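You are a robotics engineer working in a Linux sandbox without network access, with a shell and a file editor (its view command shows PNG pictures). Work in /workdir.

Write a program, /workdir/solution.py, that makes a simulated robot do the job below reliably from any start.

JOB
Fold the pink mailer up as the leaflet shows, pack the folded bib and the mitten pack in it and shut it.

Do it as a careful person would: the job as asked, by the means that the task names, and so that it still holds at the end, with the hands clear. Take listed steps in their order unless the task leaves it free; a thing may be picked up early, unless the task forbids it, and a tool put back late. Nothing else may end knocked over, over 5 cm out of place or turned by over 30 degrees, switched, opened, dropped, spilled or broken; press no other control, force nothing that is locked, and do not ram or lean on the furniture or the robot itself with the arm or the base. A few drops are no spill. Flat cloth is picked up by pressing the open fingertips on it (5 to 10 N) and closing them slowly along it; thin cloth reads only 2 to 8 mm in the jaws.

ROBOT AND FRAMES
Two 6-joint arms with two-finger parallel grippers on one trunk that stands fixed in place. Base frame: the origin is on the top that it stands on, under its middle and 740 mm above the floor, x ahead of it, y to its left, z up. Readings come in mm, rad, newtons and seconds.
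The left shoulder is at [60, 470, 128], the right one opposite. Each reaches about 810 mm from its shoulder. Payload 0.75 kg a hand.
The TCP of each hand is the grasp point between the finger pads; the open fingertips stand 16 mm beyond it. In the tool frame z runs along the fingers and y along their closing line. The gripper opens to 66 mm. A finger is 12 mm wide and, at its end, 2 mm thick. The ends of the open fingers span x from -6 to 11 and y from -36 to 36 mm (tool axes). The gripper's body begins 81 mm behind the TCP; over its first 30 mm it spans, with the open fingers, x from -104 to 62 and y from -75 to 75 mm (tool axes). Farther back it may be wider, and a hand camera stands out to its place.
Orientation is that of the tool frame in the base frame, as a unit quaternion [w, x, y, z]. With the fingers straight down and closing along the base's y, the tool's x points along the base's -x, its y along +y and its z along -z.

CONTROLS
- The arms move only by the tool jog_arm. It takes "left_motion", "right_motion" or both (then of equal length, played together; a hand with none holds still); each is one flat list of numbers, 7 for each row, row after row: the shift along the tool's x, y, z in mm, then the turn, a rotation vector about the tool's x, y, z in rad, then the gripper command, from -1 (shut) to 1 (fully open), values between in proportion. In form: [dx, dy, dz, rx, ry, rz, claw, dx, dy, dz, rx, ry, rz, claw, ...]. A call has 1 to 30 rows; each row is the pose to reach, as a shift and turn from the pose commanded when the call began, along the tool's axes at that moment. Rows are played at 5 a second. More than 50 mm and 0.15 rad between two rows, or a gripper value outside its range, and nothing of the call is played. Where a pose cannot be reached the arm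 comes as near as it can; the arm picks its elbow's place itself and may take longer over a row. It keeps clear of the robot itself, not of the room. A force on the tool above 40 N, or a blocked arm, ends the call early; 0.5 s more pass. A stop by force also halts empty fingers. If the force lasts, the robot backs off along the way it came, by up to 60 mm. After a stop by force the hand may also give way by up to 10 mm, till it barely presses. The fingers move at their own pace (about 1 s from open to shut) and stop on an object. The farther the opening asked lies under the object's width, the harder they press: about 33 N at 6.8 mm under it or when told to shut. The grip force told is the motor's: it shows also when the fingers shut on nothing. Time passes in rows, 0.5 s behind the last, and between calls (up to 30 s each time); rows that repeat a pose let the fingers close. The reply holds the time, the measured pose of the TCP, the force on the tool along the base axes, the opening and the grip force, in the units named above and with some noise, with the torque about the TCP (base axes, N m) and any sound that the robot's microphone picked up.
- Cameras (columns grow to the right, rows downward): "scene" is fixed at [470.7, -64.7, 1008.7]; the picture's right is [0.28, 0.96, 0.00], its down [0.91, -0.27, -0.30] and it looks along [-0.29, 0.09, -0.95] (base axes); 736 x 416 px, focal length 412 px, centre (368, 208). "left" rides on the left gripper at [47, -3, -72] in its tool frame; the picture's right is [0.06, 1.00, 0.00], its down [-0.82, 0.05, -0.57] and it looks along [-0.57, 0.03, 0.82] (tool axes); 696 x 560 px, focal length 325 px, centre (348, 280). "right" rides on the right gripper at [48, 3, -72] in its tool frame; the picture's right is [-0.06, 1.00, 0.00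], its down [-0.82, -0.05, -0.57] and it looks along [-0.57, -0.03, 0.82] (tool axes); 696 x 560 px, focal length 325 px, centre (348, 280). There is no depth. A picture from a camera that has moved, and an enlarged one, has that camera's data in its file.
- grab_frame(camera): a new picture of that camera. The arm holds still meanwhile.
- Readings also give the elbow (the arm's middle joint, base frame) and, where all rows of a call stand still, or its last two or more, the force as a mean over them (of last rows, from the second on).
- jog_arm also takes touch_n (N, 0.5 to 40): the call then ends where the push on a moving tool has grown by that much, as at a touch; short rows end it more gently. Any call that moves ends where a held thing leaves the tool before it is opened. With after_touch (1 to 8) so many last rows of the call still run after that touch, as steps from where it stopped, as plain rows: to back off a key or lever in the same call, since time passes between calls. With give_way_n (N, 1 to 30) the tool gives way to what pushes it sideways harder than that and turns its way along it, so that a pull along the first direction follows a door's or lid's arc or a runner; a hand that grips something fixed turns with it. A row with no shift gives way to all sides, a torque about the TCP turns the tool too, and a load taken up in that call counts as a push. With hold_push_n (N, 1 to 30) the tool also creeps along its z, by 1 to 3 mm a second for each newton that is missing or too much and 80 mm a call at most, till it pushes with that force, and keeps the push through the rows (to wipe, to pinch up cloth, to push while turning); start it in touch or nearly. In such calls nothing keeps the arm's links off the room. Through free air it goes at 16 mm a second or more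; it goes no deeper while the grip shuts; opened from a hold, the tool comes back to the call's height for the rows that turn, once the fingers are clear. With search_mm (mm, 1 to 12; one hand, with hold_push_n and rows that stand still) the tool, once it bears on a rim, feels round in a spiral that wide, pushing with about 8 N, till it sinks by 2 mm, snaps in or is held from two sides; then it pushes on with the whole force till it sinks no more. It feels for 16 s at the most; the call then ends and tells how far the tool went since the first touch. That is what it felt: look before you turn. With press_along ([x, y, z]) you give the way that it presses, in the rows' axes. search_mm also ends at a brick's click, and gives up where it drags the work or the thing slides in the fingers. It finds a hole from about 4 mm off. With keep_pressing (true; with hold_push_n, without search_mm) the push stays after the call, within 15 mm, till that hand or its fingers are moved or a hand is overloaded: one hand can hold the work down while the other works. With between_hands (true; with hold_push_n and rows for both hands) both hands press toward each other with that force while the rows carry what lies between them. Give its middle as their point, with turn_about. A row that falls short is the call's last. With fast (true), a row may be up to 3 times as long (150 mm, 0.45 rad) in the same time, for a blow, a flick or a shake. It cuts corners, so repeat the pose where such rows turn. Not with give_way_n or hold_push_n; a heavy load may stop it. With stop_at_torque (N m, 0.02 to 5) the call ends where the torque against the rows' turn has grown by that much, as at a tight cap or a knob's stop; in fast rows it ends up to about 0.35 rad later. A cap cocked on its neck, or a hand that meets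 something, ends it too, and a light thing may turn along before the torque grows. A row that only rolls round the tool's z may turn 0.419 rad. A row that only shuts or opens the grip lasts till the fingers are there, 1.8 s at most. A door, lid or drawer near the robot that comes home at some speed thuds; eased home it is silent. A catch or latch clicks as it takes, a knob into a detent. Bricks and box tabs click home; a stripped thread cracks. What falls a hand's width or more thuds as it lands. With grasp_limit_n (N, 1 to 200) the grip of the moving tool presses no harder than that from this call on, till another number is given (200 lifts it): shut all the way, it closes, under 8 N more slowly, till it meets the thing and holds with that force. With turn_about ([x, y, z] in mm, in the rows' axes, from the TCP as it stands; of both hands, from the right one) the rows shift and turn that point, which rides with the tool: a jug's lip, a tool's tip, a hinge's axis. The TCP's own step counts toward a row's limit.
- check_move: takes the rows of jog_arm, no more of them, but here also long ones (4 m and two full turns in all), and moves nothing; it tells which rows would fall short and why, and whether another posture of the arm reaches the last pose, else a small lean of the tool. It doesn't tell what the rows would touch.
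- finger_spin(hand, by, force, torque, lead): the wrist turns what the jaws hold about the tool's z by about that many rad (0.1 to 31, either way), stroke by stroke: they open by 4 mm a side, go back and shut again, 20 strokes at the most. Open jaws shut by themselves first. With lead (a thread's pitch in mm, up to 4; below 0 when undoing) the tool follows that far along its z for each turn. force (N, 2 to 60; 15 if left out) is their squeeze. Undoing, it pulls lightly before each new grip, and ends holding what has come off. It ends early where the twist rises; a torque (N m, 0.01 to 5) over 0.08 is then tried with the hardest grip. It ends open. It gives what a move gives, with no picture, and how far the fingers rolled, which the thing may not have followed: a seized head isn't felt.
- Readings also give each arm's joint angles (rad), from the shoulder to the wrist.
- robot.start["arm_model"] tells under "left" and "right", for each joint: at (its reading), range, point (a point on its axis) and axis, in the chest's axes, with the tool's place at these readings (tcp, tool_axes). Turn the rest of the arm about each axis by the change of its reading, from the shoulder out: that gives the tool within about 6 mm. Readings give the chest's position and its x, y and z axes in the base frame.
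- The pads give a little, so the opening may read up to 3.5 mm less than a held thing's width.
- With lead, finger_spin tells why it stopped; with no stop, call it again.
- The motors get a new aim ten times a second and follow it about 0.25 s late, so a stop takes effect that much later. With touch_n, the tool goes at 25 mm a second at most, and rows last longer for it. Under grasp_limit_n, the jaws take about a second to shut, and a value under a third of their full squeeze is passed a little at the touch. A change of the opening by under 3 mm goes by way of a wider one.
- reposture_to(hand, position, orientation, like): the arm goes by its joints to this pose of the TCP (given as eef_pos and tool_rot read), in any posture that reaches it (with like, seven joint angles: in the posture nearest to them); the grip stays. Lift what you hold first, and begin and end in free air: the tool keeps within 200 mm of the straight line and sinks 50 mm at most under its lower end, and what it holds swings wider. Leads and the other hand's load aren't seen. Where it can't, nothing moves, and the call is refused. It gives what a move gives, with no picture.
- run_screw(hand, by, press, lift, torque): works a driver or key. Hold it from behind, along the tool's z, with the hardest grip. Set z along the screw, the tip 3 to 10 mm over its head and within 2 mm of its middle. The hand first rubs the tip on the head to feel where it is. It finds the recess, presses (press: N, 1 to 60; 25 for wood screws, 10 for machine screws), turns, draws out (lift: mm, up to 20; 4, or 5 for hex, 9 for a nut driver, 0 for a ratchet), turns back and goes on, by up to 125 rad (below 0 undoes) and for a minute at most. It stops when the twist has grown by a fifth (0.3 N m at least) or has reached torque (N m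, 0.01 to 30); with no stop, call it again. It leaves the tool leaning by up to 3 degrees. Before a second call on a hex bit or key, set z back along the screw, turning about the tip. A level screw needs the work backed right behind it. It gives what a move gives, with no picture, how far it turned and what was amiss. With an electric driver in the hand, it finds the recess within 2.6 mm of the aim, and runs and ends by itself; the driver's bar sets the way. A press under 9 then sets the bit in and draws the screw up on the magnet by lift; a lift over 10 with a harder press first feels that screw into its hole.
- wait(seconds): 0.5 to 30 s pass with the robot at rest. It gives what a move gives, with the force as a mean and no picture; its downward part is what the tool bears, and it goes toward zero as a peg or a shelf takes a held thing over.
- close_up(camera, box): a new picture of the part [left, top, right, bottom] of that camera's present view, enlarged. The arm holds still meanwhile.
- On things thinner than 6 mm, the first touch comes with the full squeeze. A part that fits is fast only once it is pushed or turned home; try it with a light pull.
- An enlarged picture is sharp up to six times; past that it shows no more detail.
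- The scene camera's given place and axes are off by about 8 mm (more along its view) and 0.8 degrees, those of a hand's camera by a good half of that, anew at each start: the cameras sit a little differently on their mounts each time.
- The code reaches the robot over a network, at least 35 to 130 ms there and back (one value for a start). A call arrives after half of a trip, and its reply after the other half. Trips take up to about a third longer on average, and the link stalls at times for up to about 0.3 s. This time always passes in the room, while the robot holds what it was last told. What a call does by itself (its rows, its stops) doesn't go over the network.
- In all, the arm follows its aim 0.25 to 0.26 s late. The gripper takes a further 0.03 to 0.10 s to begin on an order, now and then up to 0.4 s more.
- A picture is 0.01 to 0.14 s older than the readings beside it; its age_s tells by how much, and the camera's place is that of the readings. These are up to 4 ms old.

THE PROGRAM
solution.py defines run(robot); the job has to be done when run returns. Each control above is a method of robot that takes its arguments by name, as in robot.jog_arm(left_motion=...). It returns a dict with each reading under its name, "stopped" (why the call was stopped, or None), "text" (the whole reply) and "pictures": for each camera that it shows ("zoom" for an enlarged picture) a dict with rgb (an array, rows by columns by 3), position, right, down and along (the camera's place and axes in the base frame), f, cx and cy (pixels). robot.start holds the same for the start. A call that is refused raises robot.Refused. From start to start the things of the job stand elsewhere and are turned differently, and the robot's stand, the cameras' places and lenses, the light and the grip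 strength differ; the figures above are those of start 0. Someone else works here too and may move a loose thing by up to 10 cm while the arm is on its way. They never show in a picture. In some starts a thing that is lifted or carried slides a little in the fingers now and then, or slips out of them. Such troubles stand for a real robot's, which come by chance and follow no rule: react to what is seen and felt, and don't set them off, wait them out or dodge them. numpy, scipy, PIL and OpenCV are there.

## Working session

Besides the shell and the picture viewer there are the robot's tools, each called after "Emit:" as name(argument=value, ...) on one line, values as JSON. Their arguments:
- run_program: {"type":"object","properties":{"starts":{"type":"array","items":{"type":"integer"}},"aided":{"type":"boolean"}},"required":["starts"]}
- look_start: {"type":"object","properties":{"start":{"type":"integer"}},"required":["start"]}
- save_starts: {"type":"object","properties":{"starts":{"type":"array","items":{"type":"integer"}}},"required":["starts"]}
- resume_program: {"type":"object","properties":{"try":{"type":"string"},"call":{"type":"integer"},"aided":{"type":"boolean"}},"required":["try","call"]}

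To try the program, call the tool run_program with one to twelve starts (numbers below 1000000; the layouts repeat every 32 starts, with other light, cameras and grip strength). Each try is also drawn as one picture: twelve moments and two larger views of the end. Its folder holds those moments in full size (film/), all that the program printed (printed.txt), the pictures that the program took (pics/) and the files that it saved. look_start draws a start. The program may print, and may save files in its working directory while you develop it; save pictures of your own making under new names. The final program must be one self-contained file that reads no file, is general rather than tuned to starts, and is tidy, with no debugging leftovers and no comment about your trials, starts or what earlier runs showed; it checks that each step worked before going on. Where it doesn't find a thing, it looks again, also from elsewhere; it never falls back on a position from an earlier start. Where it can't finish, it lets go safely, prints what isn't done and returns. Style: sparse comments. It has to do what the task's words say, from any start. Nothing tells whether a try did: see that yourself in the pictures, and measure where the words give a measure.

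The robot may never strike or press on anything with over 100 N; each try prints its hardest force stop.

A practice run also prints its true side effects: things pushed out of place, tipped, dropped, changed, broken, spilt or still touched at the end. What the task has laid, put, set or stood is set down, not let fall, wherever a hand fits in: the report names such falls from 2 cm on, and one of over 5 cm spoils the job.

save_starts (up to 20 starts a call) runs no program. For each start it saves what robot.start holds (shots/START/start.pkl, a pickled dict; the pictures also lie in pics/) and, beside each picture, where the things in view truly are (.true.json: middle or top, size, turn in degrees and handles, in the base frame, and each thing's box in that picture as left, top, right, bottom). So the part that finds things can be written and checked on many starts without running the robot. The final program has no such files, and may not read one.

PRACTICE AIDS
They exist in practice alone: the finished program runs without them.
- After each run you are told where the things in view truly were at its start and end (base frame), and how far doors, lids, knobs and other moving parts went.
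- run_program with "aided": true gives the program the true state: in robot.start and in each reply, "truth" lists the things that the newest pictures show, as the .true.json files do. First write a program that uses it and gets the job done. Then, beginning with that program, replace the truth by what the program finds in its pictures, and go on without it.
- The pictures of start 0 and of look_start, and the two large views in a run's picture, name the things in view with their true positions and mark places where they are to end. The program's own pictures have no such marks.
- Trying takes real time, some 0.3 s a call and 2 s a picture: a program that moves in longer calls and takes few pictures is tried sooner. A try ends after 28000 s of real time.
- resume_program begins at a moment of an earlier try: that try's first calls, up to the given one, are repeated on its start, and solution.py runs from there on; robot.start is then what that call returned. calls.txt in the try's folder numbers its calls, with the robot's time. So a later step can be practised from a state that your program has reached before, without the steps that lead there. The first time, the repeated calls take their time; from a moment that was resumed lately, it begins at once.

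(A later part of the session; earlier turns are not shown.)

```bash
cd /workdir; cat src/c_vision.py src/d_calib.py src/e_card.py
```

```text
# ---------------------------------------------------------------- pictures

CARD = 3.0
# Half of the blank's outline; x runs from the lid to the front wall, y across.
OUTLINE = [
    [(106.3, 0), (107.5, 5.4), (112, 9.4), (117.2, 11), (117.2, 85), (115, 86.5), (113.5, 110), (99.2, 135),
     (61.6, 135), (57.7, 131)],
    [(55.5, 138), (55.5, 152)], [(51.2, 153), (48.3, 219.7), (39.2, 219.7)], [(17.4, 219.7), (0, 219.7)],
    [(0, 219.7), (-17.4, 219.7)], [(-39.2, 219.7), (-48.3, 219.7), (-51.2, 153)], [(-55.5, 152), (-55.5, 138)],
    [(-57.7, 131), (-61.6, 135), (-99.3, 135), (-113.6, 110.5), (-115.2, 86.5)],
    [(-121.6, 86), (-125, 95), (-131, 104), (-140.4, 113.8), (-151, 122.6), (-164.8, 131.5), (-197, 131.7),
     (-216.3, 78.5)],
    [(-223.3, 73), (-257, 72.8), (-266, 71), (-274, 66), (-278, 59.5), (-279.7, 52), (-279.7, 0)]]
SLOTS = [[(x + 11.3 * s, 82.2 - 2.3 * s), (x - 11.3 * s, 82.2 - 2.3 * s)] for x in (-28.4, 28.4) for s in (1, -1)]
FINGER_CORNERS = vec((7.7, -33.6, 17.5), (-2.6, -33.6, 17.3), (7.7, 33.6, 17.5), (-2.6, 33.6, 17.3))


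def edge_samples(lines, step=4.0):
    """Points along both halves of the given lines, with their outward normals."""
    points, normals = [], []
    for line in lines:
        for a, b in zip(vec(*line), vec(*line[1:])):
            length = np.linalg.norm(b - a)
            count = int(length / step) if length > 5 else 0
            for side in (1, -1):
                for k in range(count):
                    x, y = a + (b - a) * (k + 0.5) / count
                    points.append((x, y * side, CARD))
                    normals.append(((b - a)[1] / length, -(b - a)[0] / length * side, 0))
    return vec(*points), vec(*normals)


BLANK_EDGES = edge_samples(OUTLINE + SLOTS)


def camera_pose(picture):
    return pose(orthonormal(np.c_[picture["right"], picture["down"], picture["along"]]), picture["position"])


def pixels(picture, P):
    """Pixels of points given in the camera's axes."""
    return P[..., :2] / np.maximum(P[..., 2:], 1) * picture["f"] + (picture["cx"], picture["cy"])


def on_plane(picture, camera, uv, height):
    uv = np.asarray(uv, float)
    rays = np.c_[(uv - (picture["cx"], picture["cy"])) / picture["f"], np.ones(len(uv))] @ camera[:3, :3].T
    return camera[:3, 3] + rays * ((height - camera[2, 3]) / np.minimum(rays[:, 2], -0.05))[:, None]


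def sample(image, uv):
    return cv2.remap(image, (uv[..., 0] - 0.5).astype("f4"), (uv[..., 1] - 0.5).astype("f4"), cv2.INTER_LINEAR,
                     borderMode=cv2.BORDER_REPLICATE)


def magenta(rgb):
    r, g, b = np.moveaxis(rgb.astype("f4"), 2, 0)
    return r + b - 2 * g


def pink_mask(rgb):
    smooth = cv2.GaussianBlur(rgb, (0, 0), 1.0)
    share = magenta(smooth) / (smooth.sum(2) + 40.0)
    return share > max(0.06, 0.5 * np.percentile(share, 99.5))


def find_blank(picture, camera):
    """Rough pose of the flat blank, by trying all turns of its shape on the pink area."""
    scale, half = 4.0, 200
    grid = (np.dstack(np.meshgrid(*[np.arange(-half, half)] * 2, indexing="ij")) * scale)
    ground = np.dstack([grid, np.full(grid.shape[:2], CARD)])
    uv = pixels(picture, apply(inv(camera), ground))
    pink = sample(pink_mask(picture["rgb"]).astype("f4"), uv)
    bright = sample(picture["rgb"].max(2).astype("f4"), uv)
    seen = (uv > 0).all(2) & (uv < picture["rgb"].shape[1::-1]).all(2) & (bright > 0.4 * np.median(bright[pink > 0.5]))
    score = ((2 * pink - 1) * seen).astype("f4")
    half_outline = vec(*[p for line in OUTLINE for p in line])
    shape = np.r_[half_outline, half_outline[::-1] * (1, -1)]
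    best = (-np.inf,)
    for yaw in range(-180, 180, 3):
        template = np.zeros((151, 151), "f4")
        corners = shape @ rot(Z, yaw)[:2, :2].T / scale + 75
        cv2.fillPoly(template, [np.round(corners[:, ::-1]).astype("i4")], 1.0)
        _, value, _, (j, i) = cv2.minMaxLoc(cv2.matchTemplate(score, template, cv2.TM_CCORR))
        best = max(best, (value / template.sum(), (i + 75 - half) * scale, (j + 75 - half) * scale, yaw))
    return flat(*best[1:]), best[0]


def fit_blank(picture, guess, reaches=(40, 30, 22, 15, 10, 7, 5, 4, 3, 3), edges=BLANK_EDGES):
    """Pose of the flat blank in the camera's axes, the middle of what was seen, and the share of edges found."""
    colour, bright = magenta(picture["rgb"]), picture["rgb"].max(2).astype("f4")
    level, dark, T = np.percentile(colour, 97), 0.33 * np.percentile(bright, 90), guess
    for reach in reaches:
        P, N = apply(T, edges[0]), edges[1] @ T[:3, :3].T
        uv = pixels(picture, P)
        inside = (P[:, 2] > 30) & (uv > 4).all(1) & (uv < vec(*colour.shape[::-1]) - 4).all(1)
        if inside.sum() < 30:
            return guess, guess[:3, 3], 0.0
        P, N, uv = P[inside], N[inside], uv[inside]
        n = (pixels(picture, P + 0.1 * np.cross(T[:3, 2], N)) - uv)[:, ::-1] * (1, -1)
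        n *= (np.sign(((pixels(picture, P + 0.1 * N) - uv) * n).sum(1)) / np.linalg.norm(n, axis=1))[:, None]
        steps = np.arange(-reach - 1, reach + 1.01, 0.5)
        profile = sample(cv2.GaussianBlur(colour, (0, 0), max(0.8, reach / 12)), uv[:, None] + steps[:, None] * n[:, None])
        fall, steps = profile[:, :-2] - profile[:, 2:], steps[1:-1]
        k = np.clip((fall * np.exp(-0.5 * (steps / reach) ** 2)).argmax(1), 1, len(steps) - 2)
        a, b, c = (fall[np.arange(len(k)), k + d] for d in (-1, 0, 1))
        shift = steps[k] + 0.25 * np.clip((a - c) / np.minimum(a - 2 * b + c, -1e-6), -2, 2)
        beyond = sample(bright, (uv + (shift + 9)[:, None] * n)[:, None])[:, 0]
        good = (b > 0.1 * level / max(1, reach / 10)) & (beyond > dark)
        if good.sum() < 30:
            return guess, guess[:3, 3], 0.0
        P, n, shift = P[good], n[good], shift[good]
        pull = np.c_[n, -(n * P[:, :2]).sum(1) / P[:, 2]] * picture["f"] / P[:, 2:]
        middle, x = P.mean(0), np.zeros(6)
        J = np.c_[pull, np.cross(P - middle, pull)]
        for _ in range(6):
            rest = shift - J @ x
            spread = max(0.35, 1.5 * np.median(abs(rest)))
            w = 1 / (1 + (rest / spread / 1.5) ** 2) ** 2 / spread ** 2
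            x = np.linalg.solve(J.T @ (J * w[:, None]) + np.diag([0.01] * 3 + [300] * 3), J.T @ (w * shift))
        T = pose(expm(x[3:]), middle + x[:3]) @ pose(p=-middle) @ T
    return T, middle, (abs(shift - J @ x) < 1).sum() / inside.sum()


def find_finger_corners(pictures):
    """The two inner corners of each open fingertip, in pixels."""
    stack = np.sort([cv2.GaussianBlur(p["rgb"][..., 0].astype("f4"), (0, 0), 0.7) for p in pictures], axis=0)
    light = stack[-max(1, len(pictures) // 3):].mean(0)
    width = light.shape[1]
    dark = light < 0.5 * (np.median(light[150:280, 300:400]) + np.percentile(light[280:420], 10))
    labels = cv2.connectedComponents(cv2.morphologyEx(dark.astype("u1"), cv2.MORPH_OPEN, np.ones((3, 3))))[1]

    def edge(a, b, outward):
        shares, steps = np.linspace(0, 1, 14), np.arange(-7, 7.01, 0.25)
        for _ in range(2):
            n = unit(b - a)[::-1] * (1, -1)
            n *= np.sign(n @ outward)
            rise = np.diff(sample(light, (a + shares[:, None] * (b - a))[:, None] + steps[:, None] * n), axis=1)
            rise = np.maximum(rise - 0.5 * rise.max(1, keepdims=True), 1e-9)
            slope, level = np.polyfit(shares, rise @ (steps[1:] - 0.125) / rise.sum(1), 1)
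            a, b = a + level * n, b + (level + slope) * n
        return np.cross([*a, 1], [*b, 1])

    corners = []
    for side, columns in ((-1, slice(120, width // 2)), (1, slice(width // 2, width - 120))):
        part = np.zeros_like(labels)
        part[130:340, columns] = labels[130:340, columns]
        points = np.argwhere(part == np.bincount(part[part > 0]).argmax())[:, ::-1] + 0.5
        a = points[(points @ (0.6 * side, 0.8)).argmin()]
        near = points[np.linalg.norm(points - a, axis=1) < 60]
        b = near[(near @ (0.99 * side, 0.13)).argmin()]
        end = edge(a + 0.2 * (b - a), a + 0.8 * (b - a), (-side, 0))
        for flank in (edge(a + (12 * side, 2), a + (45 * side, 11), (0, -1)),
                      edge(b + (3 * side, 7), b + (18 * side, 42), (-side, 0))):
            crossing = np.cross(end, flank)
            corners.append(crossing[:2] / crossing[2])
    return vec(*corners)


# ---------------------------------------------------------------- calibration

DOWN = frame(-Z, -X)
CAMERA = vec(47, 0, -72) - TIP
ERROR_SPREAD = vec(4, 4, 5, 0.8, 0.8, 2, 1.5, 1.5, 4, 2, 3, 6, 6, 6, 0.5, 0.5, 0.5)


def leaning(azimuth, lean, roll=0):
    """Fingers leaning from the vertical toward an azimuth; at roll 0 the camera rides on the upper side."""
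    return rot(Z, azimuth) @ rot(Y, -lean) @ frame(-Z, X) @ rot(Z, roll)


def parked(arm):
    return arm.solve(pose(DOWN, (290, 400 * arm.side, 230)), arm.zero)[0]


def viewpoints(arm, blank, count):
    """Reachable views of the blank whose joint angles differ as much as they can."""
    rng, found = np.random.default_rng(0), []
    for _ in range(600):
        R = leaning(arm.side * rng.uniform(-165, -15), rng.uniform(0, 55), rng.uniform(-180, 180))
        sight = R @ unit((-0.45, 0, 0.9))
        spot = apply(blank, (rng.uniform(-20, 30), arm.side * rng.uniform(-10, 70), 0))
        tip = spot - sight * rng.uniform(190, 290) - R @ CAMERA
        if sight[2] > -0.65 or tip[2] < 70 or min(np.hypot(*(tip - k * R[:, 2])[:2]) for k in (0, 110, 220)) < 170:
            continue
        q, miss = arm.solve(pose(R, tip), parked(arm))
        if miss < 1 and abs(q[3]) < 1.2 and 0.45 < q[2] and 0.45 < q[4] < 2.1 and abs(q[5]) < 2.8:
            found.append(q)
        if len(found) == 50:
            break
    if len(found) < count:
        raise Failed("the mailer lies out of the hands' sight")
    found, weight = vec(*found), vec(3, 2, 1.5, 2, 2, 0.6)
    chosen = [found[np.linalg.norm((found - found.mean(0)) * weight, axis=1).argmin()]]
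    while len(chosen) < count:
        gaps = np.linalg.norm((found[:, None] - chosen) * weight, axis=2).min(1)
        chosen.append(found[gaps.argmax()])
    return sorted(chosen, key=lambda q: q[5])


def solve_errors(rig, views, corners, blank):
    """Errors of both arms and the blank's pose, from views of the blank and of the fingertips."""
    def residuals(x):
        out = [x[:34] / np.tile(ERROR_SPREAD, 2) * 0.35]
        sheet = blank @ flat(*x[34:])
        for i, hand in enumerate(HANDS):
            arm = rig[hand]
            arm.set_errors(x[17 * i:17 * i + 17])
            for view in views[hand]:
                camera = arm.correction(view["q"]) @ camera_pose(view["picture"]) @ arm.mount
                error = inv(view["blank"] @ inv(sheet) @ camera)
                out += [apply(error, view["middle"]) - view["middle"], np.degrees(logm(error[:3, :3])) * 4]
            if hand in corners:
                seat, picture, seen = corners[hand]
                out.append(1.5 * (pixels(picture, apply(inv(seat @ arm.mount), FINGER_CORNERS)) - seen).ravel())
        return np.concatenate(out)

    fit = least_squares(residuals, np.r_[rig["left"].errors, rig["right"].errors, 0, 0, 0], max_nfev=8)
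    return blank @ flat(*fit.x[34:]), np.sqrt(np.mean(residuals(fit.x)[34:] ** 2))


def calibrate(rig, blank, count=8):
    views, corners = {hand: [] for hand in HANDS}, {}
    for hand in HANDS:
        arm, offset = rig[hand], np.eye(4)
        for q in viewpoints(arm, blank, count):
            rig.swing({hand: q})
            picture = rig.picture(hand)
            camera = arm.correction(arm.q) @ camera_pose(picture) @ arm.mount
            rough, _ = find_blank(picture, camera)
            fits = [fit_blank(picture, inv(camera) @ guess) for guess in (offset @ blank, rough)]
            seen, middle, share = max(fits, key=lambda fit: fit[2])
            if share > 0.5:
                views[hand].append(dict(q=arm.q, picture=picture, blank=seen, middle=middle,
                                        seat=inv(arm.reading) @ camera_pose(picture)))
                offset = camera @ seen @ inv(blank)
        rig.swing({hand: parked(arm)})
        seats = np.mean([view["seat"] for view in views[hand]], axis=0)
        corners[hand] = (pose(orthonormal(seats[:3, :3]), seats[:3, 3]), picture,
                         find_finger_corners([view["picture"] for view in views[hand]]))
    blank, rest = solve_errors(rig, views, corners, blank)
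    note(rig, "calibrated", None, [len(v) for v in views.values()] + [rest * 10])
    return blank


# ---------------------------------------------------------------- the mailer

HINGE, SKIN = 1.3, 1.2  # height of the creases' axes and half the card's thickness


def both_sides(half):
    return half + [(x, -y) for x, y in half[::-1]]


PACKS = {"bib": vec(100, 52, 18), "mitten pack": vec(85, 50, 18)}
ENDS = {1: "front", -1: "back"}
BASE = both_sides([(-54, 88.3), (54, 88.3)])
WALL = both_sides([(54, 85), (117, 85)])
EAR = [(57.7, 85), (57.7, 131), (61.6, 135), (99.2, 135), (113.5, 110), (115, 85)]
OUTER = [(-55.5, 88.3), (-55.5, 151.2), (55.5, 151.2), (55.5, 88.3)]
TOP = [(-51, 151.2), (-51, 158.1), (51, 158.1), (51, 151.2)]
INNER = [(-51, 158.1), (-48.3, 219.7), (48.3, 219.7), (51, 158.1)]
LID = both_sides([(116.7, 77), (222.5, 77)])
WING = [(120, 77.2), (125, 95), (140.4, 113.8), (164.8, 131.5), (197, 131.7), (216.5, 77.2)]
FLAP = both_sides([(222.5, 73), (262, 72), (276, 63), (279.7, 52)])


def crease_x(x, angle):
    return pose(p=(x, 0, HINGE)) @ pose(rot(-Y, angle)) @ pose(p=(-x, 0, -HINGE))


def crease_y(y, angle):
    return pose(p=(0, y, HINGE)) @ pose(rot(X, angle)) @ pose(p=(0, -y, -HINGE))


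def wall(angle):
    return crease_x(54, angle)


def ear(wall_angle, angle):
    return wall(wall_angle) @ crease_y(84.9, angle)


def mirror(end, side):
    return np.diag([end, side, 1, 1.0])


def panels(angles):
    """Pose and outline of every panel in the mailer's axes, each named as its crease is."""
    lid = mirror(-1, 1) @ wall(angles["back"]) @ crease_x(116.7, angles["lid"])
    found = {"base": (np.eye(4), BASE), "lid": (lid, LID), "flap": (lid @ crease_x(222.5, angles["flap"]), FLAP)}
    for end, name in ENDS.items():
        found[name] = mirror(end, 1) @ wall(angles[name]), WALL
    for hand, side in SIDE.items():
        for end, name in ENDS.items():
            found[f"{hand} {name} ear"] = mirror(end, side) @ ear(angles[name], angles[f"{hand} {name} ear"]), EAR
        found[f"{hand} wing"] = lid @ mirror(1, side) @ crease_y(77.2, angles[f"{hand} wing"]), WING
        T = mirror(1, side)
        for name, outline in (("outer", OUTER), ("top", TOP), ("inner", INNER)):
            T = T @ crease_y(outline[0][1], angles[f"{hand} {name}"])
            found[f"{hand} {name}"] = T, outline
    return found


def inside(outline, points):
    corners = np.array(outline, "f4")
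    return np.array([cv2.pointPolygonTest(corners, (float(x), float(y)), False) >= 0 for x, y in points[:, :2]])


def fingertip(R, point, finger=NO_PUSH, opening=66):
    """Pose with the inner edge of one fingertip at a point: that of the finger lying toward a direction."""
    return pose(R, vec(*point) - R[:, 1] * np.sign(R[:, 1] @ finger) * (opening + 1.2) / 2)


def hull(near, far, step=12):
    """Points on a tapering block between two rectangles (x0, x1, y0, y1, z)."""
    sizes = np.maximum(abs(np.diff(near))[:3], abs(np.diff(far))[:3])[::2]
    u, v, w = np.meshgrid(*[np.linspace(0, 1, int(size / step) + 2) for size in (*sizes, near[4] - far[4])])
    u, v, w = (t[(u % 1 == 0) | (v % 1 == 0) | (w % 1 == 0)] for t in (u, v, w))
    x0, x1, y0, y1, z = np.outer(near, 1 - w) + np.outer(far, w)
    return np.c_[x0 + u * (x1 - x0), y0 + v * (y1 - y0), z]


JAW = np.r_[hull((-5.5, 5.5, 0, 2, 0), (-34.5, 25.5, 5, 30, -70)), hull((-34, 26, 5, 30, -77), (-33, 28, 0, 36, -98))]
BODY = np.concatenate([hull((*box, front), (*box, back)) for *box, front, back in (
    (-31, 26, -75, 75, -98, -128), (27, 60, -22, 22, -82, -128), (-107, -30, -30, 30, -117, -159),
    (-41, 36, -38, 38, -128, -232))])


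def hand_points(T, opening):
    jaw = JAW + (0, opening / 2, 0)
    return apply(T, np.r_[jaw, jaw * (1, -1, 1), BODY])


def park(job, *hands):
    for hand in sorted(hands, key=lambda hand: job.rig[hand].aim[4] < 0):
        arm = job.rig[hand]
        if abs(arm.aim - parked(arm)).max() > 0.02:
            travel(job, hand, arm.tip_at(parked(arm)), 66)


def card_points(job):
    clouds = []
    for T, outline in panels(job.angles).values():
        (x0, y0), (x1, y1) = np.min(outline, 0), np.max(outline, 0)
        points = hull((x0, x1, y0, y1, HINGE), (x0, x1, y0, y1, HINGE), 7)
        clouds.append(apply(job.base @ T, points[inside(outline, points)]))
    return np.concatenate(clouds)


def things_points(job):
    clouds = [card_points(job)]
    for name, T in job.packs.items():
        x, y, z = PACKS[name] / 2
        clouds.append(apply(T, hull((-x, x, -y, y, 2 * z), (-x, x, -y, y, 2 * z))))
    return np.concatenate(clouds)


def fixture_gap(P):
    """Distance of points from the robot's post and the feet of its arms."""
    gaps = [np.maximum(np.hypot(P[:, 0] - x, abs(P[:, 1]) - y) - radius, P[:, 2] - top) for x, y, radius, top in (
        (0, 0, 22, 2000), (0, 0, 50, 105), (60, 470, 104, 18), (60, 470, 62, 190))]
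    return np.min(gaps)


def travel(job, hand, T, opening, then=(), wide=False):
    """Take a hand to a pose through free air, round the things, the robot's post and the other hand."""
    arm, other = job.rig[hand], job.rig[HANDS[hand == "left"]]
    obstacles = cKDTree(np.r_[things_points(job), hand_points(other.tip, other.opening)])

    def clearance(q, sink=0):
        P = np.concatenate([hand_points(arm.tip_at(q), w) for w in {round(arm.opening), opening}]) - sink * Z
        return min(obstacles.query(P, distance_upper_bound=25)[0].min(), fixture_gap(P), P[:, 2].min() - 2, 22)

    def along(a, b):
        count = int(abs(b - a) @ (0.5, 0.5, 0.5, 0.2, 0.25, 0.1) * 60) + 2
        sinks = (0, min(50, 12 * abs(b - a).max() ** 2)) if a[4] * b[4] < 0.05 else (0,)  # the hand may sink while its wrist turns over
        return min(clearance(a + (b - a) * t, sink) for t in np.linspace(0, 1, count) for sink in sinks)

    def aside(q, out, up):
        q, miss = arm.solve(pose(p=(0, out * arm.side, up)) @ arm.tip_at(q), q)
        return [q] if miss < 1 else []

    def detours():
        if not wide:
            yield []
        for shift in ((0, 50), (60, 50), (0, 120), (90, 110), (0, 220), (160, 170))[5 * wide:]:
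            first, last = aside(start, *shift), aside(goal, *shift)
            yield from (first, last, first + last)[2 * wide:]

    start, goal = arm.aim, arm.posture(T, then)
    enough, best = min(clearance(start), clearance(goal), 16) - 2, (-np.inf, None)
    for detour in detours():
        way = [start, *detour, goal]
        best = max(best, (min(map(along, way, way[1:])), way), key=lambda option: option[0])
        if best[0] >= enough:
            break
    if best[0] < max(enough, 5): note(job.rig, "TIGHT", hand, np.r_[best[0], enough])
    try:
        for q in best[1][1:]:
            job.rig.swing({hand: q}, {hand: grip_for(opening)})
    except (job.robot.Refused, Blocked):
        if wide:
            raise Failed(f"the {hand} arm finds no way")
        travel(job, hand, T, opening, then, wide=True)


CLAMP, MID_CLAMP = pose(leaning(90, 25), (54, -30, 32)), pose(leaning(90, 20), (54, 12, 34))
CLAMP_PUSH = -7 * Z


class Corner:
    """The mailer's axes mirrored so that the chosen end lies at +x and the chosen hand's side at +y."""

    def __init__(self, job, hand, end=1):
        self.job, self.rig, self.hand, self.end = job, job.rig, hand, end
        self.other = HANDS[hand == "left"]
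        self.mirror, self.flip = mirror(end, SIDE[hand]), mirror(1, end * SIDE[hand])

    def world(self, T):
        return self.job.base @ self.mirror @ T @ self.flip

    def local(self, T):
        return self.mirror @ inv(self.job.base) @ T @ self.flip

    def step(self, T, push=NO_PUSH, opening=None, base=None):
        axes = (self.job.base if base is None else base) @ self.mirror
        return Step(axes @ T @ self.flip, axes[:3, :3] @ push, None if opening is None else grip_for(opening))

    def axis(self, direction):
        return (self.job.base @ self.mirror)[:3, :3] @ direction

    def both(self, speed, paths, hold=1):
        if not self.rig.move(speed, hold, **paths):
            raise Failed("a hand met something")

    def move(self, speed, *steps, hand=None, hold=1):
        self.both(speed, {hand or self.hand: [s if isinstance(s, Step) else self.step(s) for s in steps]}, hold)

    def go(self, T, opening, then=(), hand=None):
        then = [step.T if isinstance(step, Step) else self.world(step) for step in then]
        travel(self.job, hand or self.hand, self.world(T), opening, then)

    def hold(self, R, x, y, force=16, height=25):
        """The other hand presses the card onto the table."""
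        T = pose(R, (x, y, 3.5))
        self.go(T @ pose(p=(0, 0, -height)), 0, [T], hand=self.other)
        self.move(110, T @ pose(p=(0, 0, -14)), hand=self.other)
        self.move(40, T, self.step(T, -force * Z), hand=self.other)

    def let_go(self, height=25):
        T = self.local(self.rig[self.other].target)
        self.move(110, T, T @ pose(p=(0, 0, -height)), hand=self.other)

    def clamp(self, stand, seat=CLAMP):
        """The other hand grips the front wall, draws the mailer to a place and presses it onto the table."""
        self.seat = seat
        self.go(seat @ pose(p=(0, 0, -50)), 44, [seat], hand=self.other)
        self.move(80, seat, hand=self.other)
        self.rig.grip(self.other, 0)
        note(self.rig, "clamped", self.other)
        self.job.base, self.job.angles["front"] = stand, 90
        self.move(60, seat, self.step(seat, CLAMP_PUSH), hand=self.other)

    def unclamp(self):
        self.move(60, self.seat, hand=self.other)
        self.rig.grip(self.other, 40)
        self.move(110, self.seat @ pose(p=(0, 0, -50)), hand=self.other)
```

```bash
cd /workdir; cat src/f_fold.py
```

```text
# ---------------------------------------------------------------- folding

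def pry(c, x, edge, length, lift):
    """Lift a flat flap by pushing on its edge toward its crease and carrying that edge upward."""
    arm, holder = c.rig[c.hand], c.rig[c.other]

    def at(y, z):
        return fingertip(leaning(-90, 20, 90), (x, y, z), -Z)

    def braced(step, force):
        return {c.hand: [step], c.other: [Step(held.T, held.push + force * c.axis(Y))]}

    held = Step(holder.target, holder.push)
    c.go(at(edge + 12, 25), 66)
    c.move(40, at(edge + 8, 7), c.step(at(edge + 6, 1.5), -3 * Z), c.step(at(edge + 2, 1.5), vec(0, -3, -4)))
    c.both(15, braced(c.step(at(edge, 1.5), vec(0, -12, -4)), 3))
    c.both(15, braced(c.step(at(edge - 1, 1), -13 * Y), 5))
    start = c.local(arm.tip)[:3, 3] - at(0, 0)[:3, 3]
    note(c.rig, "pry", c.hand, start)

    def arc(a):
        out = vec(0, cosd(a), sind(a))
        return c.step(at(*(start + length * (out - Y))[1:]), -13 * out)

    c.move(15, arc(0), arc(6), hold=0)
    c.move(35, *[arc(a) for a in np.linspace(6, lift, 6)])
    note(c.rig, "pried", c.hand)
    c.job.robot.wait(seconds=1.5)
    end = c.local(arm.target)
    c.both(50, braced(c.step(end), 0))
    c.move(70, pose(p=(0, 10, 5)) @ end, pose(p=(0, edge + 12 - start[1] + length * (1 - cosd(lift)), 5)) @ end)


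def ear_grip(angle, bend=None, skew=23, spot=(87, 104)):
    """Fingers on an ear from its free end; it bends as its wall turns, which keeps the hand off the table."""
    bend = np.interp(angle, (0, 45, 90, 120, 150), (41, 35, 5, -12, -28)) if bend is None else bend
    return ear(angle, bend) @ pose(frame((-sind(skew), -cosd(skew), 0), -X), (*spot, HINGE))


def turning(c, base, angle):
    return c.step(ear_grip(angle), -np.interp(angle, (0, 90, 150), (2, 3, 8)) * Z, base=base)


def under_ear(y, z):
    return fingertip(ear_grip(0, skew=0)[:3, :3], (80, y, z), -Z, 36)


def ear_way(c, stand):
    return [c.world(under_ear(156, 26)), c.world(ear_grip(0)), *[turning(c, stand, a).T for a in (0, 75, 150)]]


def pinch_ear(c, stand, lifted=None):
    """Pass a finger under a raised ear and shut; the other hand may lift the blank for that."""
    first, *then = ear_way(c, stand)
    travel(c.job, c.hand, first, 36, then)
    if lifted:
        c.move(60, lifted[0], hand=c.other); note(c.rig, "lifted", c.other)
    c.move(50, under_ear(150, 6), under_ear(145, 4.5))
    c.move(35, under_ear(118, 4.5), ear_grip(0))
    if lifted:
        c.move(50, *lifted[1:], hand=c.other)
    note(c.rig, "under", c.hand)
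    if 1 < c.rig.grip(c.hand, 0) < 4.5:
        note(c.rig, "pinched", c.hand)
        return True
    c.rig.grip(c.hand, 36)
    c.move(60, under_ear(118, 6), under_ear(156, 26))
    return False


def roll_wall(c, stand, top=146):
    """With an ear in the fingers: draw the mailer to a place, overfold the wall and set it upright."""
    job, start = c.job, c.job.base
    c.move(60, *[turning(c, blend(start, stand, t), 0) for t in (0.25, 0.5, 0.75, 1)])
    job.base = stand
    c.move(60, *[turning(c, stand, a) for a in np.linspace(10, top, 15)], hold=20)
    if c.end < 0: job.robot.wait(seconds=20)
    note(c.rig, "rolled", c.hand)
    c.move(60, *[turning(c, stand, a) for a in np.linspace(top, 84, 7)])
    c.move(40, ear_grip(84))
    c.rig.grip(c.hand, 30)
    c.move(80, ear_grip(84) @ pose(p=(0, 0, -60)))
    job.angles[ENDS[c.end]] = 84


def fold_ear(c):
    """One finger sweeps an ear round its crease, then both squeeze it against its wall."""
    panel, R = wall(c.job.angles[ENDS[c.end]]), frame((-sind(27), -cosd(27), 0), -X)

    def at(y, depth):
        return fingertip(wall(90)[:3, :3] @ R, (apply(panel, (79, y, depth))[0], y, 26), -X)

    def straddle(opening):
        return wall(max(87, c.job.angles[ENDS[c.end]])) @ pose(R, (84, 64, opening / 2 + 0.5))

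    # Pushed low and far out, or else the wall gives way and jams the ear on the table.
    sweep = [c.step(at(86.5 + 41 * cosd(a), 41 * sind(a) - 1), -vec(cosd(a), sind(a), 0) * a / 40) for a in range(15, 121, 15)]
    c.go(at(123, -24) @ pose(p=(0, 0, -32)), 66, [at(123, -24), straddle(11)])
    c.move(70, at(123, -24), at(125, -4))
    c.move(35, *sweep)
    c.move(50, straddle(11))
    c.rig.grip(c.hand, 11)
    c.job.robot.wait(seconds=4)
    note(c.rig, "squeezed", c.hand)
    c.rig.grip(c.hand, 42)
    c.move(50, straddle(44), straddle(44) @ pose(p=(0, 0, -35)))
    c.move(90, straddle(44) @ pose(p=(0, 0, -85)))
    c.job.angles[f"{c.hand} {ENDS[c.end]} ear"] = 90


def raise_side(c):
    """The holding hand lifts the mailer so that a finger gets under the side wall and can crease it."""
    def at(y, z, lean):
        return fingertip(leaning(-90, lean, 90), (20, y, z), -Z)

    def arc(a):
        return c.step(at(89.5 + 108 * cosd(a), HINGE + 108 * sind(a), np.interp(a, (25, 90), (58, 25))), vec(0, -sind(a), cosd(a)))

    lifted = crease_y(-220, 4) @ crease_x(54, -4) @ CLAMP
    c.go(at(245, 25, 58), 66, [at(200, 8, 58), arc(45), arc(90)])
    c.both(60, {c.hand: [c.step(at(236, 8, 58))], c.other: [c.step(lifted)]})
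    note(c.rig, "lifted", c.other)
    c.move(60, at(199, 8, 58))
    c.both(50, {c.hand: [arc(12), arc(20)], c.other: [c.step(CLAMP), c.step(CLAMP, CLAMP_PUSH)]})
    note(c.rig, "under", c.hand)
    c.move(70, *map(arc, range(30, 91, 10)), hold=12)
    note(c.rig, "raised", c.hand)
    c.move(100, *[Step(arc(a).T) for a in (75, 60, 45, 34)], at(250, 50, 45))
    c.job.angles[c.hand + " outer"] = 50
    note(c.rig, "off", c.hand)


def right_back_wall(c):
    """The holding hand goes over to the back ear on its own side and presses it down, which sets that wall upright."""
    def on_ear(angle):
        return mirror(-1, -1) @ wall(angle) @ pose(frame((-cosd(30), 0, -sind(30)), -Z), (90, 84.5, 25))

    c.unclamp()
    c.seat = on_ear(91)
    c.go(on_ear(81) @ pose(p=(0, 0, -50)), 34, [on_ear(81), c.seat], hand=c.other)
    c.move(70, on_ear(81), hand=c.other)
    c.rig.grip(c.other, 0); note(c.rig, "on ear", c.other)
    c.move(40, c.step(c.seat, CLAMP_PUSH), hand=c.other, hold=3); note(c.rig, "upright", c.other)
    c.job.angles["back"] = 91


def roll_side(c, first):
    """One finger rolls the inner wall over the ears while the other backs the outer wall."""
    def at(y, z, lean, opening=66, push=(0, 0)):
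        return c.step(fingertip(leaning(-90, lean, 90), (17, y, z), -Y, opening), vec(0, *push), opening)

    rise = [at(90 + 108 * cosd(a), HINGE + 108 * sind(a), 32, push=(-a / 90, 0)) for a in (34, 48, 62, 76, 90)]
    over = [at(88 - 46 * sind(a), 65 + 46 * cosd(a), 32, push=(-2 * cosd(a), -2 * sind(a))) for a in range(15, 91, 15)]
    hook = [at(43, 53, 28, 60, (0, -2)), at(49, 42, 23, 49, (0, -2))]
    # The tabs ride up on the floor before they reach their slots.
    home = [at(56, 32, 17, 40, (0, -1)), at(64, 27, 12, 29), at(71, 28, 7, 20), at(77, 30, 3, 13), at(80, 31, 0, 9)]
    c.go(c.local(at(205, 62, 32).T), 66, rise + over + hook + home)
    c.move(80, *rise)
    c.move(45, *over, hold=5); note(c.rig, "over", c.hand)
    c.move(35, *hook, *home, hold=3); note(c.rig, "home", c.hand)
    for part in ("outer", "top", "inner"):
        c.job.angles[f"{c.hand} {part}"] = 90
    if first:
        right_back_wall(c)
    c.rig.grip(c.hand, 0, grasp_limit_n=10); note(c.rig, "pinched", c.hand)
    c.move(60, at(84, 30, 0, 0, (0, -10)), at(84, 16, 0, 0, (0, -22)), hold=5); note(c.rig, "pressed", c.hand)
    c.move(100, at(84, max(c.local(c.rig[c.hand].tip)[2, 3], 4), 0, 0, (0, -6))); note(c.rig, "eased", c.hand)
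    c.rig.grip(c.hand, 30, grasp_limit_n=200); note(c.rig, "opened", c.hand)
    c.move(90, at(70, 72, 0, 30), pose(p=(15, 10, 25)) @ c.local(at(70, 72, 0, 30).T))


def seat_side(c):
    """Press on the rolled wall's top till its tabs click into the floor."""
    top, clicks = pose(rot(Y, 11) @ leaning(-90, 7, 180), (14, 83, 67)), c.rig.clicks
    c.go(pose(p=(0, 0, 30)) @ top, 4, [top])
    c.move(50, top)
    for force in (8, 14, 20, 26):
        c.move(60, c.step(top, -force * Z), hold=6); note(c.rig, "pressed", c.hand)
        if c.rig.clicks >= clicks + 2 and force > 15:
            break
    c.move(90, top, pose(p=(0, 0, 40)) @ top)
    return c.rig.clicks > clicks


def lid_of(c):
    return wall(c.job.angles["back"]) @ crease_x(116.7, c.job.angles["lid"])


def crease_flap(c, top=104):
    """Pinch the tuck flap by its side and turn it about its crease."""
    def at(angle):
        return lid_of(c) @ crease_x(222.5, angle) @ pose(frame((-sind(15), -cosd(15), 0), -X), (254, 50, HINGE))

    start, rest = c.job.angles["flap"], 0.6 * (top - 10)
    c.go(at(start) @ pose(p=(0, 0, -50)), 50, [at(start), at(top / 2), at(top)])
    c.move(90, at(start))
    c.rig.grip(c.hand, 0); note(c.rig, "pinched", c.hand)
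    c.move(70, *map(at, np.linspace(start, top, 8)), hold=15); note(c.rig, "turned", c.hand)
    c.move(70, *map(at, np.linspace(top, rest, 4)))
    c.rig.grip(c.hand, 30)
    c.move(100, at(rest) @ pose(p=(0, 0, -95)))
    c.job.angles["flap"] = rest


def fold_wing(c):
    """One finger sweeps a wing round its crease, then both squeeze it against the lid."""
    lid, R = lid_of(c), frame((-sind(15), -cosd(15), 0), -X)

    def at(y, depth, push=NO_PUSH):
        return c.step(lid @ fingertip(R, (168, y, depth), Z), lid[:3, :3] @ push)

    def straddle(opening):
        return lid @ pose(R, (168, 50, opening / 2 + 0.5))

    # The lid gives way at first, and comes back as the push turns.
    sweep = [at(121, 12, 1.5 * Z), at(119, 32, 2.5 * Z), at(110, 44, vec(0, -1.5, 2)), at(96, 48, vec(0, -2, 1)),
             at(80, 46, vec(0, -2.5, 0)), at(64, 41, vec(0, -2.5, -1)), at(52, 35, vec(0, -2, -1.5))]
    c.go(c.local(at(121, -22).T) @ pose(p=(0, 0, -35)), 66, [at(121, -22), straddle(11)])
    c.move(70, at(121, -22), at(121, -4))
    c.move(35, *sweep)
    c.move(50, straddle(11))
    c.rig.grip(c.hand, 11)
    c.job.robot.wait(seconds=4)
    note(c.rig, "squeezed", c.hand)
    c.rig.grip(c.hand, 42)
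    c.move(50, straddle(44), straddle(44) @ pose(p=(0, 0, -35)))
    c.move(90, straddle(44) @ pose(p=(0, 0, -85)))
    c.job.angles[c.hand + " wing"] = 92


def shut_lid(c):
    """The front finger steers the flap behind the front wall while the rear one drives the lid home."""
    def lid_at(angle):
        return mirror(-1, 1) @ wall(89) @ crease_x(116.7, angle)

    def touch(panel, x, finger, lean, opening, push, off=0):
        point = apply(panel, (x, -30, -off)) + 2.4 * rot(Y, lean)[:, 2]
        return c.step(fingertip(rot(Y, lean) @ leaning(-90, 28, 180), point, finger, opening), push, opening)

    def on_flap(lid, flap, lean, opening, on_flap=0, on_lid=0, off=0):
        panel = lid_at(lid) @ crease_x(222.5, flap)
        return touch(panel, 260, X, lean, opening, on_flap * panel[:3, 2] + on_lid * lid_at(lid)[:3, 2], off)

    def on_lid(lid, lean, force=0, off=0):
        return touch(lid_at(lid), 182, -X, lean, 46, force * lid_at(lid)[:3, 2], off)

    lid, flap = c.job.angles["lid"] + c.job.angles["back"] - 89, c.job.angles["flap"]
    steer = [on_flap(*way) for way in (
        (max(lid + 8, 8), flap + 8, 5, 64, 1.5), (max(lid + 10, 18), max(flap + 10, 78), 2, 64, 2), (30, 94, -4, 64, 2.5, 0.5),
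        (38, 106, -4, 52, 3, 2), (46, 114, 4, 46, 3, 3), (54, 118, 11, 46, 3, 3), (61, 118, 18, 46, 3, 3), (67, 115, 26, 46, 2.5, 3))]
    press = [on_lid(71, 14, 5), on_lid(78, 0, 6), on_lid(86, -8, 6), on_lid(93, -10, 8)]
    rim = pose(leaning(90, 45, 90), (0, -85, 65.5))
    c.go(pose(p=(0, -15, 25)) @ rim, 0, [rim], hand=c.other)
    c.move(40, rim, c.step(rim, -16 * Z), hand=c.other); note(c.rig, "rim", c.other)
    c.go(c.local(on_flap(lid, flap, 5, 64, off=22).T), 64, steer + press)
    c.move(50, on_flap(lid, flap, 5, 64))
    for step in steer + press:
        c.move(40, step); note(c.rig, "steered", c.hand)
    c.move(40, press[-1], hold=20); note(c.rig, "pressed", c.hand)
    c.move(60, on_lid(93, -10), on_lid(92, -10, off=40)); note(c.rig, "off", c.hand)
    c.move(60, rim, pose(p=(0, -15, 25)) @ rim, hand=c.other)
    c.job.angles.update(back=90, lid=90, flap=90)
```

```bash
cd /workdir; cat src/g_pack.py src/h_job.py
```

```text
# ---------------------------------------------------------------- the packs

def climb(score, x, steps, rounds=5):
    """Raise a score by trying ever smaller changes of each number."""
    x, best = np.array(x, float), score(x)
    for scale in 0.5 ** np.arange(rounds):
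        for _ in range(8):
            before = best
            for step in np.diag(steps) * scale:
                for trial in (x + step, x - step):
                    value = score(trial)
                    if value > best:
                        x, best = trial, value
                        break
            if best == before:
                break
    return x, best


def pack_colour(picture, camera, name):
    """Per pixel, about 1 for the pack's colour and 0 for wood; and where the view is free."""
    rgb = cv2.GaussianBlur(picture["rgb"].astype("f4"), (0, 0), 0.7) + 8
    a, b = np.log(rgb[..., 0] / rgb[..., 1]), np.log(rgb[..., 2] / rgb[..., 1])
    ground = on_plane(picture, camera, np.argwhere(np.ones_like(a))[:, ::-1], 0).reshape(rgb.shape)
    wood = (abs(ground[..., 0] - 150) < 150) & (abs(ground[..., 1]) < 520) & (b < -0.12) & (a > 0.05)
    a0, b0, light = [np.median(v[wood]) for v in (a, b, rgb.max(2))] if wood.sum() > 500 else (0.24, -0.34, 120)
    colour = (a0 + b0 - a - b) / 0.75 if name == "bib" else (b - a) / 0.7 + 0.15 * (a0 - b0) / 0.7
    return np.clip(colour / (a0 - b0), 0, 1).astype("f4"), (rgb.max(2) > 0.5 * light) | (colour > 0.5 * (a0 - b0))


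def find_pack(picture, camera, name, near=(160, 0), reach=600, floor=0):
    """Pose of a pack that lies flat, or None."""
    colour, free = pack_colour(picture, camera, name)
    length, width, height = PACKS[name] / 2
    offsets = np.arange(-reach - 70, reach + 70, 3.0)
    grid = np.dstack(np.meshgrid(near[0] + offsets, near[1] + offsets, floor + 1.6 * height, indexing="ij"))
    uv = pixels(picture, apply(inv(camera), grid))
    seen = (uv > 0).all(2) & (uv < colour.shape[::-1]).all(2) & (abs(grid[..., 0] - 160) < 360)
    plan = (sample((colour - 0.4) * free, uv) * seen).astype("f4")
    best = (-np.inf,)
    for yaw in range(0, 180, 6):
        u, v = abs(np.mgrid[-23:24, -23:24].transpose(1, 2, 0) * 3 @ rot(Z, yaw)[:2, :2]).transpose(2, 0, 1)
        ends, ring = (u > 17) & (u < length) & (v < width), (u < length + 12) & (v < width + 12)
        template = (ends / ends.sum() - (ring & ~ends) / (ring & ~ends).sum()).astype("f4")
        _, value, _, (j, i) = cv2.minMaxLoc(cv2.matchTemplate(plan, template, cv2.TM_CCORR))
        best = max(best, (value, *grid[i + 23, j + 23, :2], yaw))

    def masked(x, margin=0):
        canvas = np.zeros(colour.shape, "u1")
        for end in (1, -1):
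            block = [(u * end, v, floor + w) for u in (0.34 * length - margin, length + margin)
                     for v in (-width - margin, width + margin) for w in (0, 2 * height)]
            corners = pixels(picture, apply(inv(camera) @ flat(*x), block)) - 0.5
            cv2.fillConvexPoly(canvas, cv2.convexHull(np.round(corners * 8).astype("i4")), 1, shift=3)
        return (canvas > 0) & free

    if best[0] < 0.35 or not masked(best[1:], -4).any():
        return None
    level = np.median(colour[masked(best[1:], -4)])
    x, _ = climb(lambda x: (np.minimum(colour[masked(x)], level) - 0.55 * level).sum(), best[1:], (3, 3, 4))
    return pose(p=(0, 0, floor)) @ flat(*x)


def search(job, name):
    """Look for a pack on the table, moving the arms out of the way till it shows."""
    first = HANDS[int(job.packs[name][1, 3] < 0 if name in job.packs else name == "bib")]
    job.packs.pop(name, None)
    for hand in (first, HANDS[first == "left"]):
        for x, y, roll in ((290, 400, 0), (330, 520, 180), (300, 330, 180), (220, 180, 0)):
            travel(job, hand, pose(DOWN @ rot(Z, roll * 0.85 * SIDE[hand]), (x, y * SIDE[hand], 230)), 66)
            for camera in ("scene", hand):
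                pack = find_pack(*job.view(camera), name)
                if pack is not None:
                    job.packs[name] = pack
                    return
        park(job, hand)
    raise Failed(f"the {name} was not found")


def choose_grasp(rig, hand, pack, shifts):
    """Pose of the hand in the pack's axes, clear of the robot and as plain as that allows; or None."""
    outward, options = unit(np.r_[pack[:2, 3] - rig[hand].points[0][:2], 0]), []
    for shift in shifts:
        for lean in (0, 15, -15, 25, -25):
            for turn in (0, 180):
                grasp = pose(rot(Z, turn) @ rot(Y, lean) @ DOWN, (shift, 0, 6.5 + abs(lean) / 14))
                gap = min(fixture_gap(hand_points(pack @ grasp @ pose(p=(0, 0, -up)), 66)) for up in (0, 80))
                if gap > 6:
                    options.append((min(gap, 14) - abs(lean) / 10 - abs(shift) / 7 - (pack @ grasp)[:3, 0] @ outward, grasp))
    for _, grasp in sorted(options, key=lambda option: -option[0]):
        nearer = pose(p=-7 * outward) @ pack @ grasp
        if rig.allows(hand, nearer @ pose(p=(0, 0, -85)), nearer @ pose(p=(0, 0, -40)), nearer):
            return grasp


def draw_out(job, hand, name):
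    """Slide a pack that lies too near the robot to be gripped, with the shut fingertips on its top."""
    arm, pack = job.rig[hand], job.packs[name]
    outward = unit(np.r_[pack[:2, 3] - arm.points[0][:2], 0])
    way = 60 * unit(outward + X)
    for x in sorted(range(-30, 31, 15), key=abs):
        for turn in (0, 40, -40):
            R = leaning(yaw_of(frame(Z, -outward)) + turn, 25)
            T = pose(R, apply(pack, (x, 0, PACKS[name][2])) + 6 * outward)
            above, end = pose(p=60 * Z) @ T, pose(p=way) @ T
            if fixture_gap(hand_points(T, 0)) > 3 and job.rig.allows(hand, above, pose(p=-4 * outward) @ T, end):
                travel(job, hand, above, 0, [T, end])
                job.rig.move(45, **{hand: [T, Step(T, -5 * Z), Step(end, -5 * Z), end, pose(p=50 * Z) @ end]})
                job.packs[name] = pose(p=way) @ pack; note(job.rig, "drawn", hand)
                return
    raise Failed(f"the {name} is out of reach")


def fetch(job, name, shifts=(0,)):
    """Grip a pack, looking at it again on the way down; gives the hand and its pose in the pack's axes."""
    rig = job.rig
    for _ in range(9):
        if name not in job.packs:
            search(job, name)
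        pack = job.packs[name]
        hand = HANDS[int(pack[1, 3] < 0)]
        park(job, HANDS[hand == "left"])
        grasp = choose_grasp(rig, hand, pack, shifts)
        if grasp is None:
            draw_out(job, hand, name)
            continue
        travel(job, hand, pack @ grasp @ pose(p=(0, 0, -80)), 66, [pack @ grasp])
        for up in (30, 0):
            seen = find_pack(*job.view(hand), name, pack[:2, 3], 130, pack[2, 3])
            note(rig, "seen " + name, hand, np.zeros(1) if seen is None else np.r_[seen[:2, 3], yaw_of(seen)])
            if seen is None:
                del job.packs[name]
                break
            job.packs[name] = seen = seen @ flat(0, 0, 180 * (seen[:, 0] @ pack[:, 0] < 0))
            if np.greater(apart(seen, pack), (14, 0.25)).any():
                break
            rig.move(70, **{hand: [seen @ grasp @ pose(p=(0, 0, -up))]})
        else:
            rig.grip(hand, 0); note(rig, "gripped", hand)
            if holds(rig[hand], name):
                del job.packs[name]
                return hand, grasp
            rig.grip(hand, 66)
        rig.move(90, **{hand: [pack @ grasp @ pose(p=(0, 0, -80))]})
    raise Failed(f"the {name} could not be gripped")


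def holds(arm, name):
    return -5 < arm.opening - PACKS[name][1] < 3


def skim(arm, start, goal):
    """Poses of a hand just over the table, round its arm's foot."""
    foot = np.r_[arm.points[0][:2], 0]
    ends = [complex(*(T[:2, 3] - foot[:2])) for T in (start, goal)]
    rolls = [arm.solve(start)[0][5], arm.posture(goal)[5]]
    turn = np.angle(ends[1] / ends[0]) + rolls[1] - rolls[0]
    turn += np.angle(np.exp(1j * (np.angle(complex(*goal[:2, 1]) / complex(*start[:2, 1])) - turn)))
    way = []
    for t in np.linspace(0, 1, 13):
        radius = max(abs(ends[0]) * (1 - t) + abs(ends[1]) * t, 178 * (0 < t < 1))
        spot = radius * np.exp(1j * (np.angle(ends[0]) + t * np.angle(ends[1] / ends[0])))
        R = expm(Z * turn * t) @ blend(start, pose(expm(-Z * turn)) @ goal, t)[:3, :3]
        way.append(pose(R, foot + (spot.real, spot.imag, start[2, 3] * (1 - t) + goal[2, 3] * t + 10)))
    return way


def carry(job, name, hand, speed, way):
    """Tells whether the pack is still in the fingers at the end of the way."""
    job.rig.move(speed, **{hand: way}); note(job.rig, "carried", hand)
    if holds(job.rig[hand], name):
        return True
    job.rig.move(90, **{hand: [Step(pose(p=(0, 0, 70)) @ job.rig[hand].target, grip=1)]})
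    return False


def set_aside(job, name):
    """Put a pack where the folding leaves it alone."""
    for _ in range(4):
        hand, grasp = fetch(job, name, (0, 25, -25))
        arm = job.rig[hand]
        spot = flat(230, 452 * arm.side, 0) @ flat(0, 0, 180 * (grasp[0, 0] > 0))
        if carry(job, name, hand, 90, skim(arm, arm.target, spot @ grasp) + [spot @ grasp]):
            job.rig.grip(hand, 66)
            job.rig.move(90, **{hand: [spot @ grasp @ pose(p=(0, 0, -70))]})
            job.packs[name] = spot
            return park(job, hand)
    raise Failed(f"the {name} kept slipping")


def put_in(job, name, floor):
    """Lay a pack into the tray; the hand leans forward to keep off the open lid."""
    hand, grasp = fetch(job, name)
    arm, side = job.rig[hand], SIDE[hand]
    turn = flat(0, 0, 90 * side * np.sign(grasp[0, 0]))

    def at(x, y, z, lean=9):
        return job.base @ pose(rot(Y, lean), (x, y * side, z)) @ turn @ grasp

    beside, low = at(25, 175, 0, 0), at(-10, 0, floor + 6)
    if not (carry(job, name, hand, 110, skim(arm, arm.target, beside)) and
            carry(job, name, hand, 90, [at(15, 165, 78), at(8, 0, 78)]) and carry(job, name, hand, 60, [low])):
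        return
    job.rig.grip(hand, PACKS[name][1] + 6); note(job.rig, "laid", hand)
    job.rig.move(60, **{hand: [low @ pose(p=(0, 0, -25))]})
    job.rig.move(90, **{hand: [at(10, 0, 85)]})
    return hand


# ---------------------------------------------------------------- the job

class Job:
    """What is known of the room: the mailer's pose and crease angles, and the packs' poses."""

    def __init__(self, robot):
        self.robot, self.rig = robot, Rig(robot)
        self.base, self.angles, self.packs = np.eye(4), defaultdict(float), {}
        self.scene, self.scene_fix = robot.start["pictures"]["scene"], np.eye(4)

    def view(self, camera, box=None):
        """A new picture and the true pose of its camera."""
        picture = self.rig.picture(camera, box)
        if camera == "scene":
            return picture, self.scene_fix @ camera_pose(picture)
        arm = self.rig[camera]
        return picture, arm.correction(arm.q) @ camera_pose(picture) @ arm.mount

    def close_view(self):
        uv = pixels(self.scene, apply(inv(self.scene_fix @ camera_pose(self.scene)), card_points(self)))
        size = self.scene["rgb"].shape[1::-1]
        return self.view("scene", np.clip([uv.min(0) - 12, uv.max(0) + 12], 0, size).ravel())


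def survey(job):
    """Find the blank, and use it to calibrate the arms and the cameras."""
    job.rig.swing({hand: parked(job.rig[hand]) for hand in HANDS})
    for _ in range(3):
        job.base, _ = find_blank(*job.view("scene"))
        picture, camera = job.close_view()
        before = fit_blank(picture, inv(camera) @ job.base)[0]
        job.base = calibrate(job.rig, job.base)
        after, _, share = fit_blank(job.close_view()[0], before)
        note(job.rig, "scene", None, [share * 10, *apart(before, after)])
        if share > 0.4 and apart(before, after)[0] < 4 and apart(before, after)[1] < 0.02:
            job.scene_fix = job.base @ inv(after) @ inv(camera_pose(picture))
            return
    raise Failed("the blank was not seen well")


def clear_table(job):
    for name in PACKS:
        search(job, name)
    for name in PACKS:
        set_aside(job, name)


def first_corner(job):
    """The front ear that lies well back from the table's edge, and in its hand's reach."""
    yaw = yaw_of(job.base)
    for hand in HANDS[::1 if yaw + np.clip(job.base[1, 3] / 4, -10, 10) > 0 else -1]:
        c, stand = Corner(job, hand), flat(205, 0, -10 * SIDE[hand])
        first, *then = ear_way(c, stand)
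        with suppress(Failed):
            job.rig[hand].posture(first, then)
            return c, stand
    raise Failed("no front ear is in reach")


def fold_front(job):
    look(job)
    for _ in range(6):
        c, stand = first_corner(job)
        hand = job.lead = c.hand
        c.hold(leaning(90, 15, -90), 78, -30, 20)
        if look(job) < 6:
            pry(c, 78, 135, 50, 38)
            job.angles[hand + " front ear"] = 18
            look(job, hand)
            if pinch_ear(c, stand):
                break
        c.let_go()
        park(job, *HANDS)
        look(job)
    else:
        raise Failed("no ear could be lifted")
    c.let_go()
    park(job, c.other)
    roll_wall(c, stand)
    park(job, hand)
    look(job)


def fold_back(job):
    hand, side = job.lead, SIDE[job.lead]
    front, c, stand = Corner(job, hand), Corner(job, hand, -1), flat(222, 48 * side, -46 * side)
    seat = CLAMP @ flat(0, 0, 180)
    front.clamp(stand, seat)
    for _ in range(4):
        look(job)
        if pinch_ear(c, stand, [front.step(crease_x(-280, 6) @ seat), front.step(seat), front.step(seat, CLAMP_PUSH)]):
            break
    else:
        raise Failed("no back ear could be gripped")
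    front.unclamp()
    park(job, c.other)
    roll_wall(c, stand)
    park(job, hand)
    look(job)


def fold_sides(job):
    order = [("right", True, False), ("left", True, True)] if job.lead == "left" else [("left", True, False), ("right", True, False), ("left", False, True)]
    for hand, ears, side in order + [("right", False, True)]:
        c = Corner(job, hand)
        c.clamp(flat(215, 0, -6 * SIDE[hand]))
        look(job)
        for end in (1, -1) * ears:
            fold_ear(Corner(job, hand, end))
            look(job, hand)
        if side:
            clicks = job.rig.clicks
            raise_side(c)
            look(job, hand)
            roll_side(c, hand == "left")
            look(job, hand)
            seat_side(c)
            note(job.rig, "clicks", None, [job.rig.clicks - clicks])
        c.unclamp()
        park(job, *HANDS)
        look(job)
        keep(job, f"{hand}{side}")


def pack(job):
    for name, floor in (("bib", 2.4), ("mitten pack", 20.4)):
        for _ in range(3):
            hand = put_in(job, name, floor)
            if hand:
                look(job, hand)
                break
        park(job, *HANDS)
        look(job)


def fold_lid(job):
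    for hand in HANDS:
        front, c = Corner(job, hand), Corner(job, hand, -1)
        front.clamp(flat(230, -20 * SIDE[hand], -6 * SIDE[hand]), MID_CLAMP)
        look(job)
        if hand == "left":
            crease_flap(c)
            look(job, hand)
        fold_wing(c)
        look(job, hand)
        front.unclamp()
        park(job, *HANDS)
        look(job)


def shut(job):
    shut_lid(Corner(job, "right"))
    park(job, *HANDS)
    look(job)


STAGES = [survey, clear_table, fold_front, fold_back, fold_sides, pack, fold_lid, shut]
```

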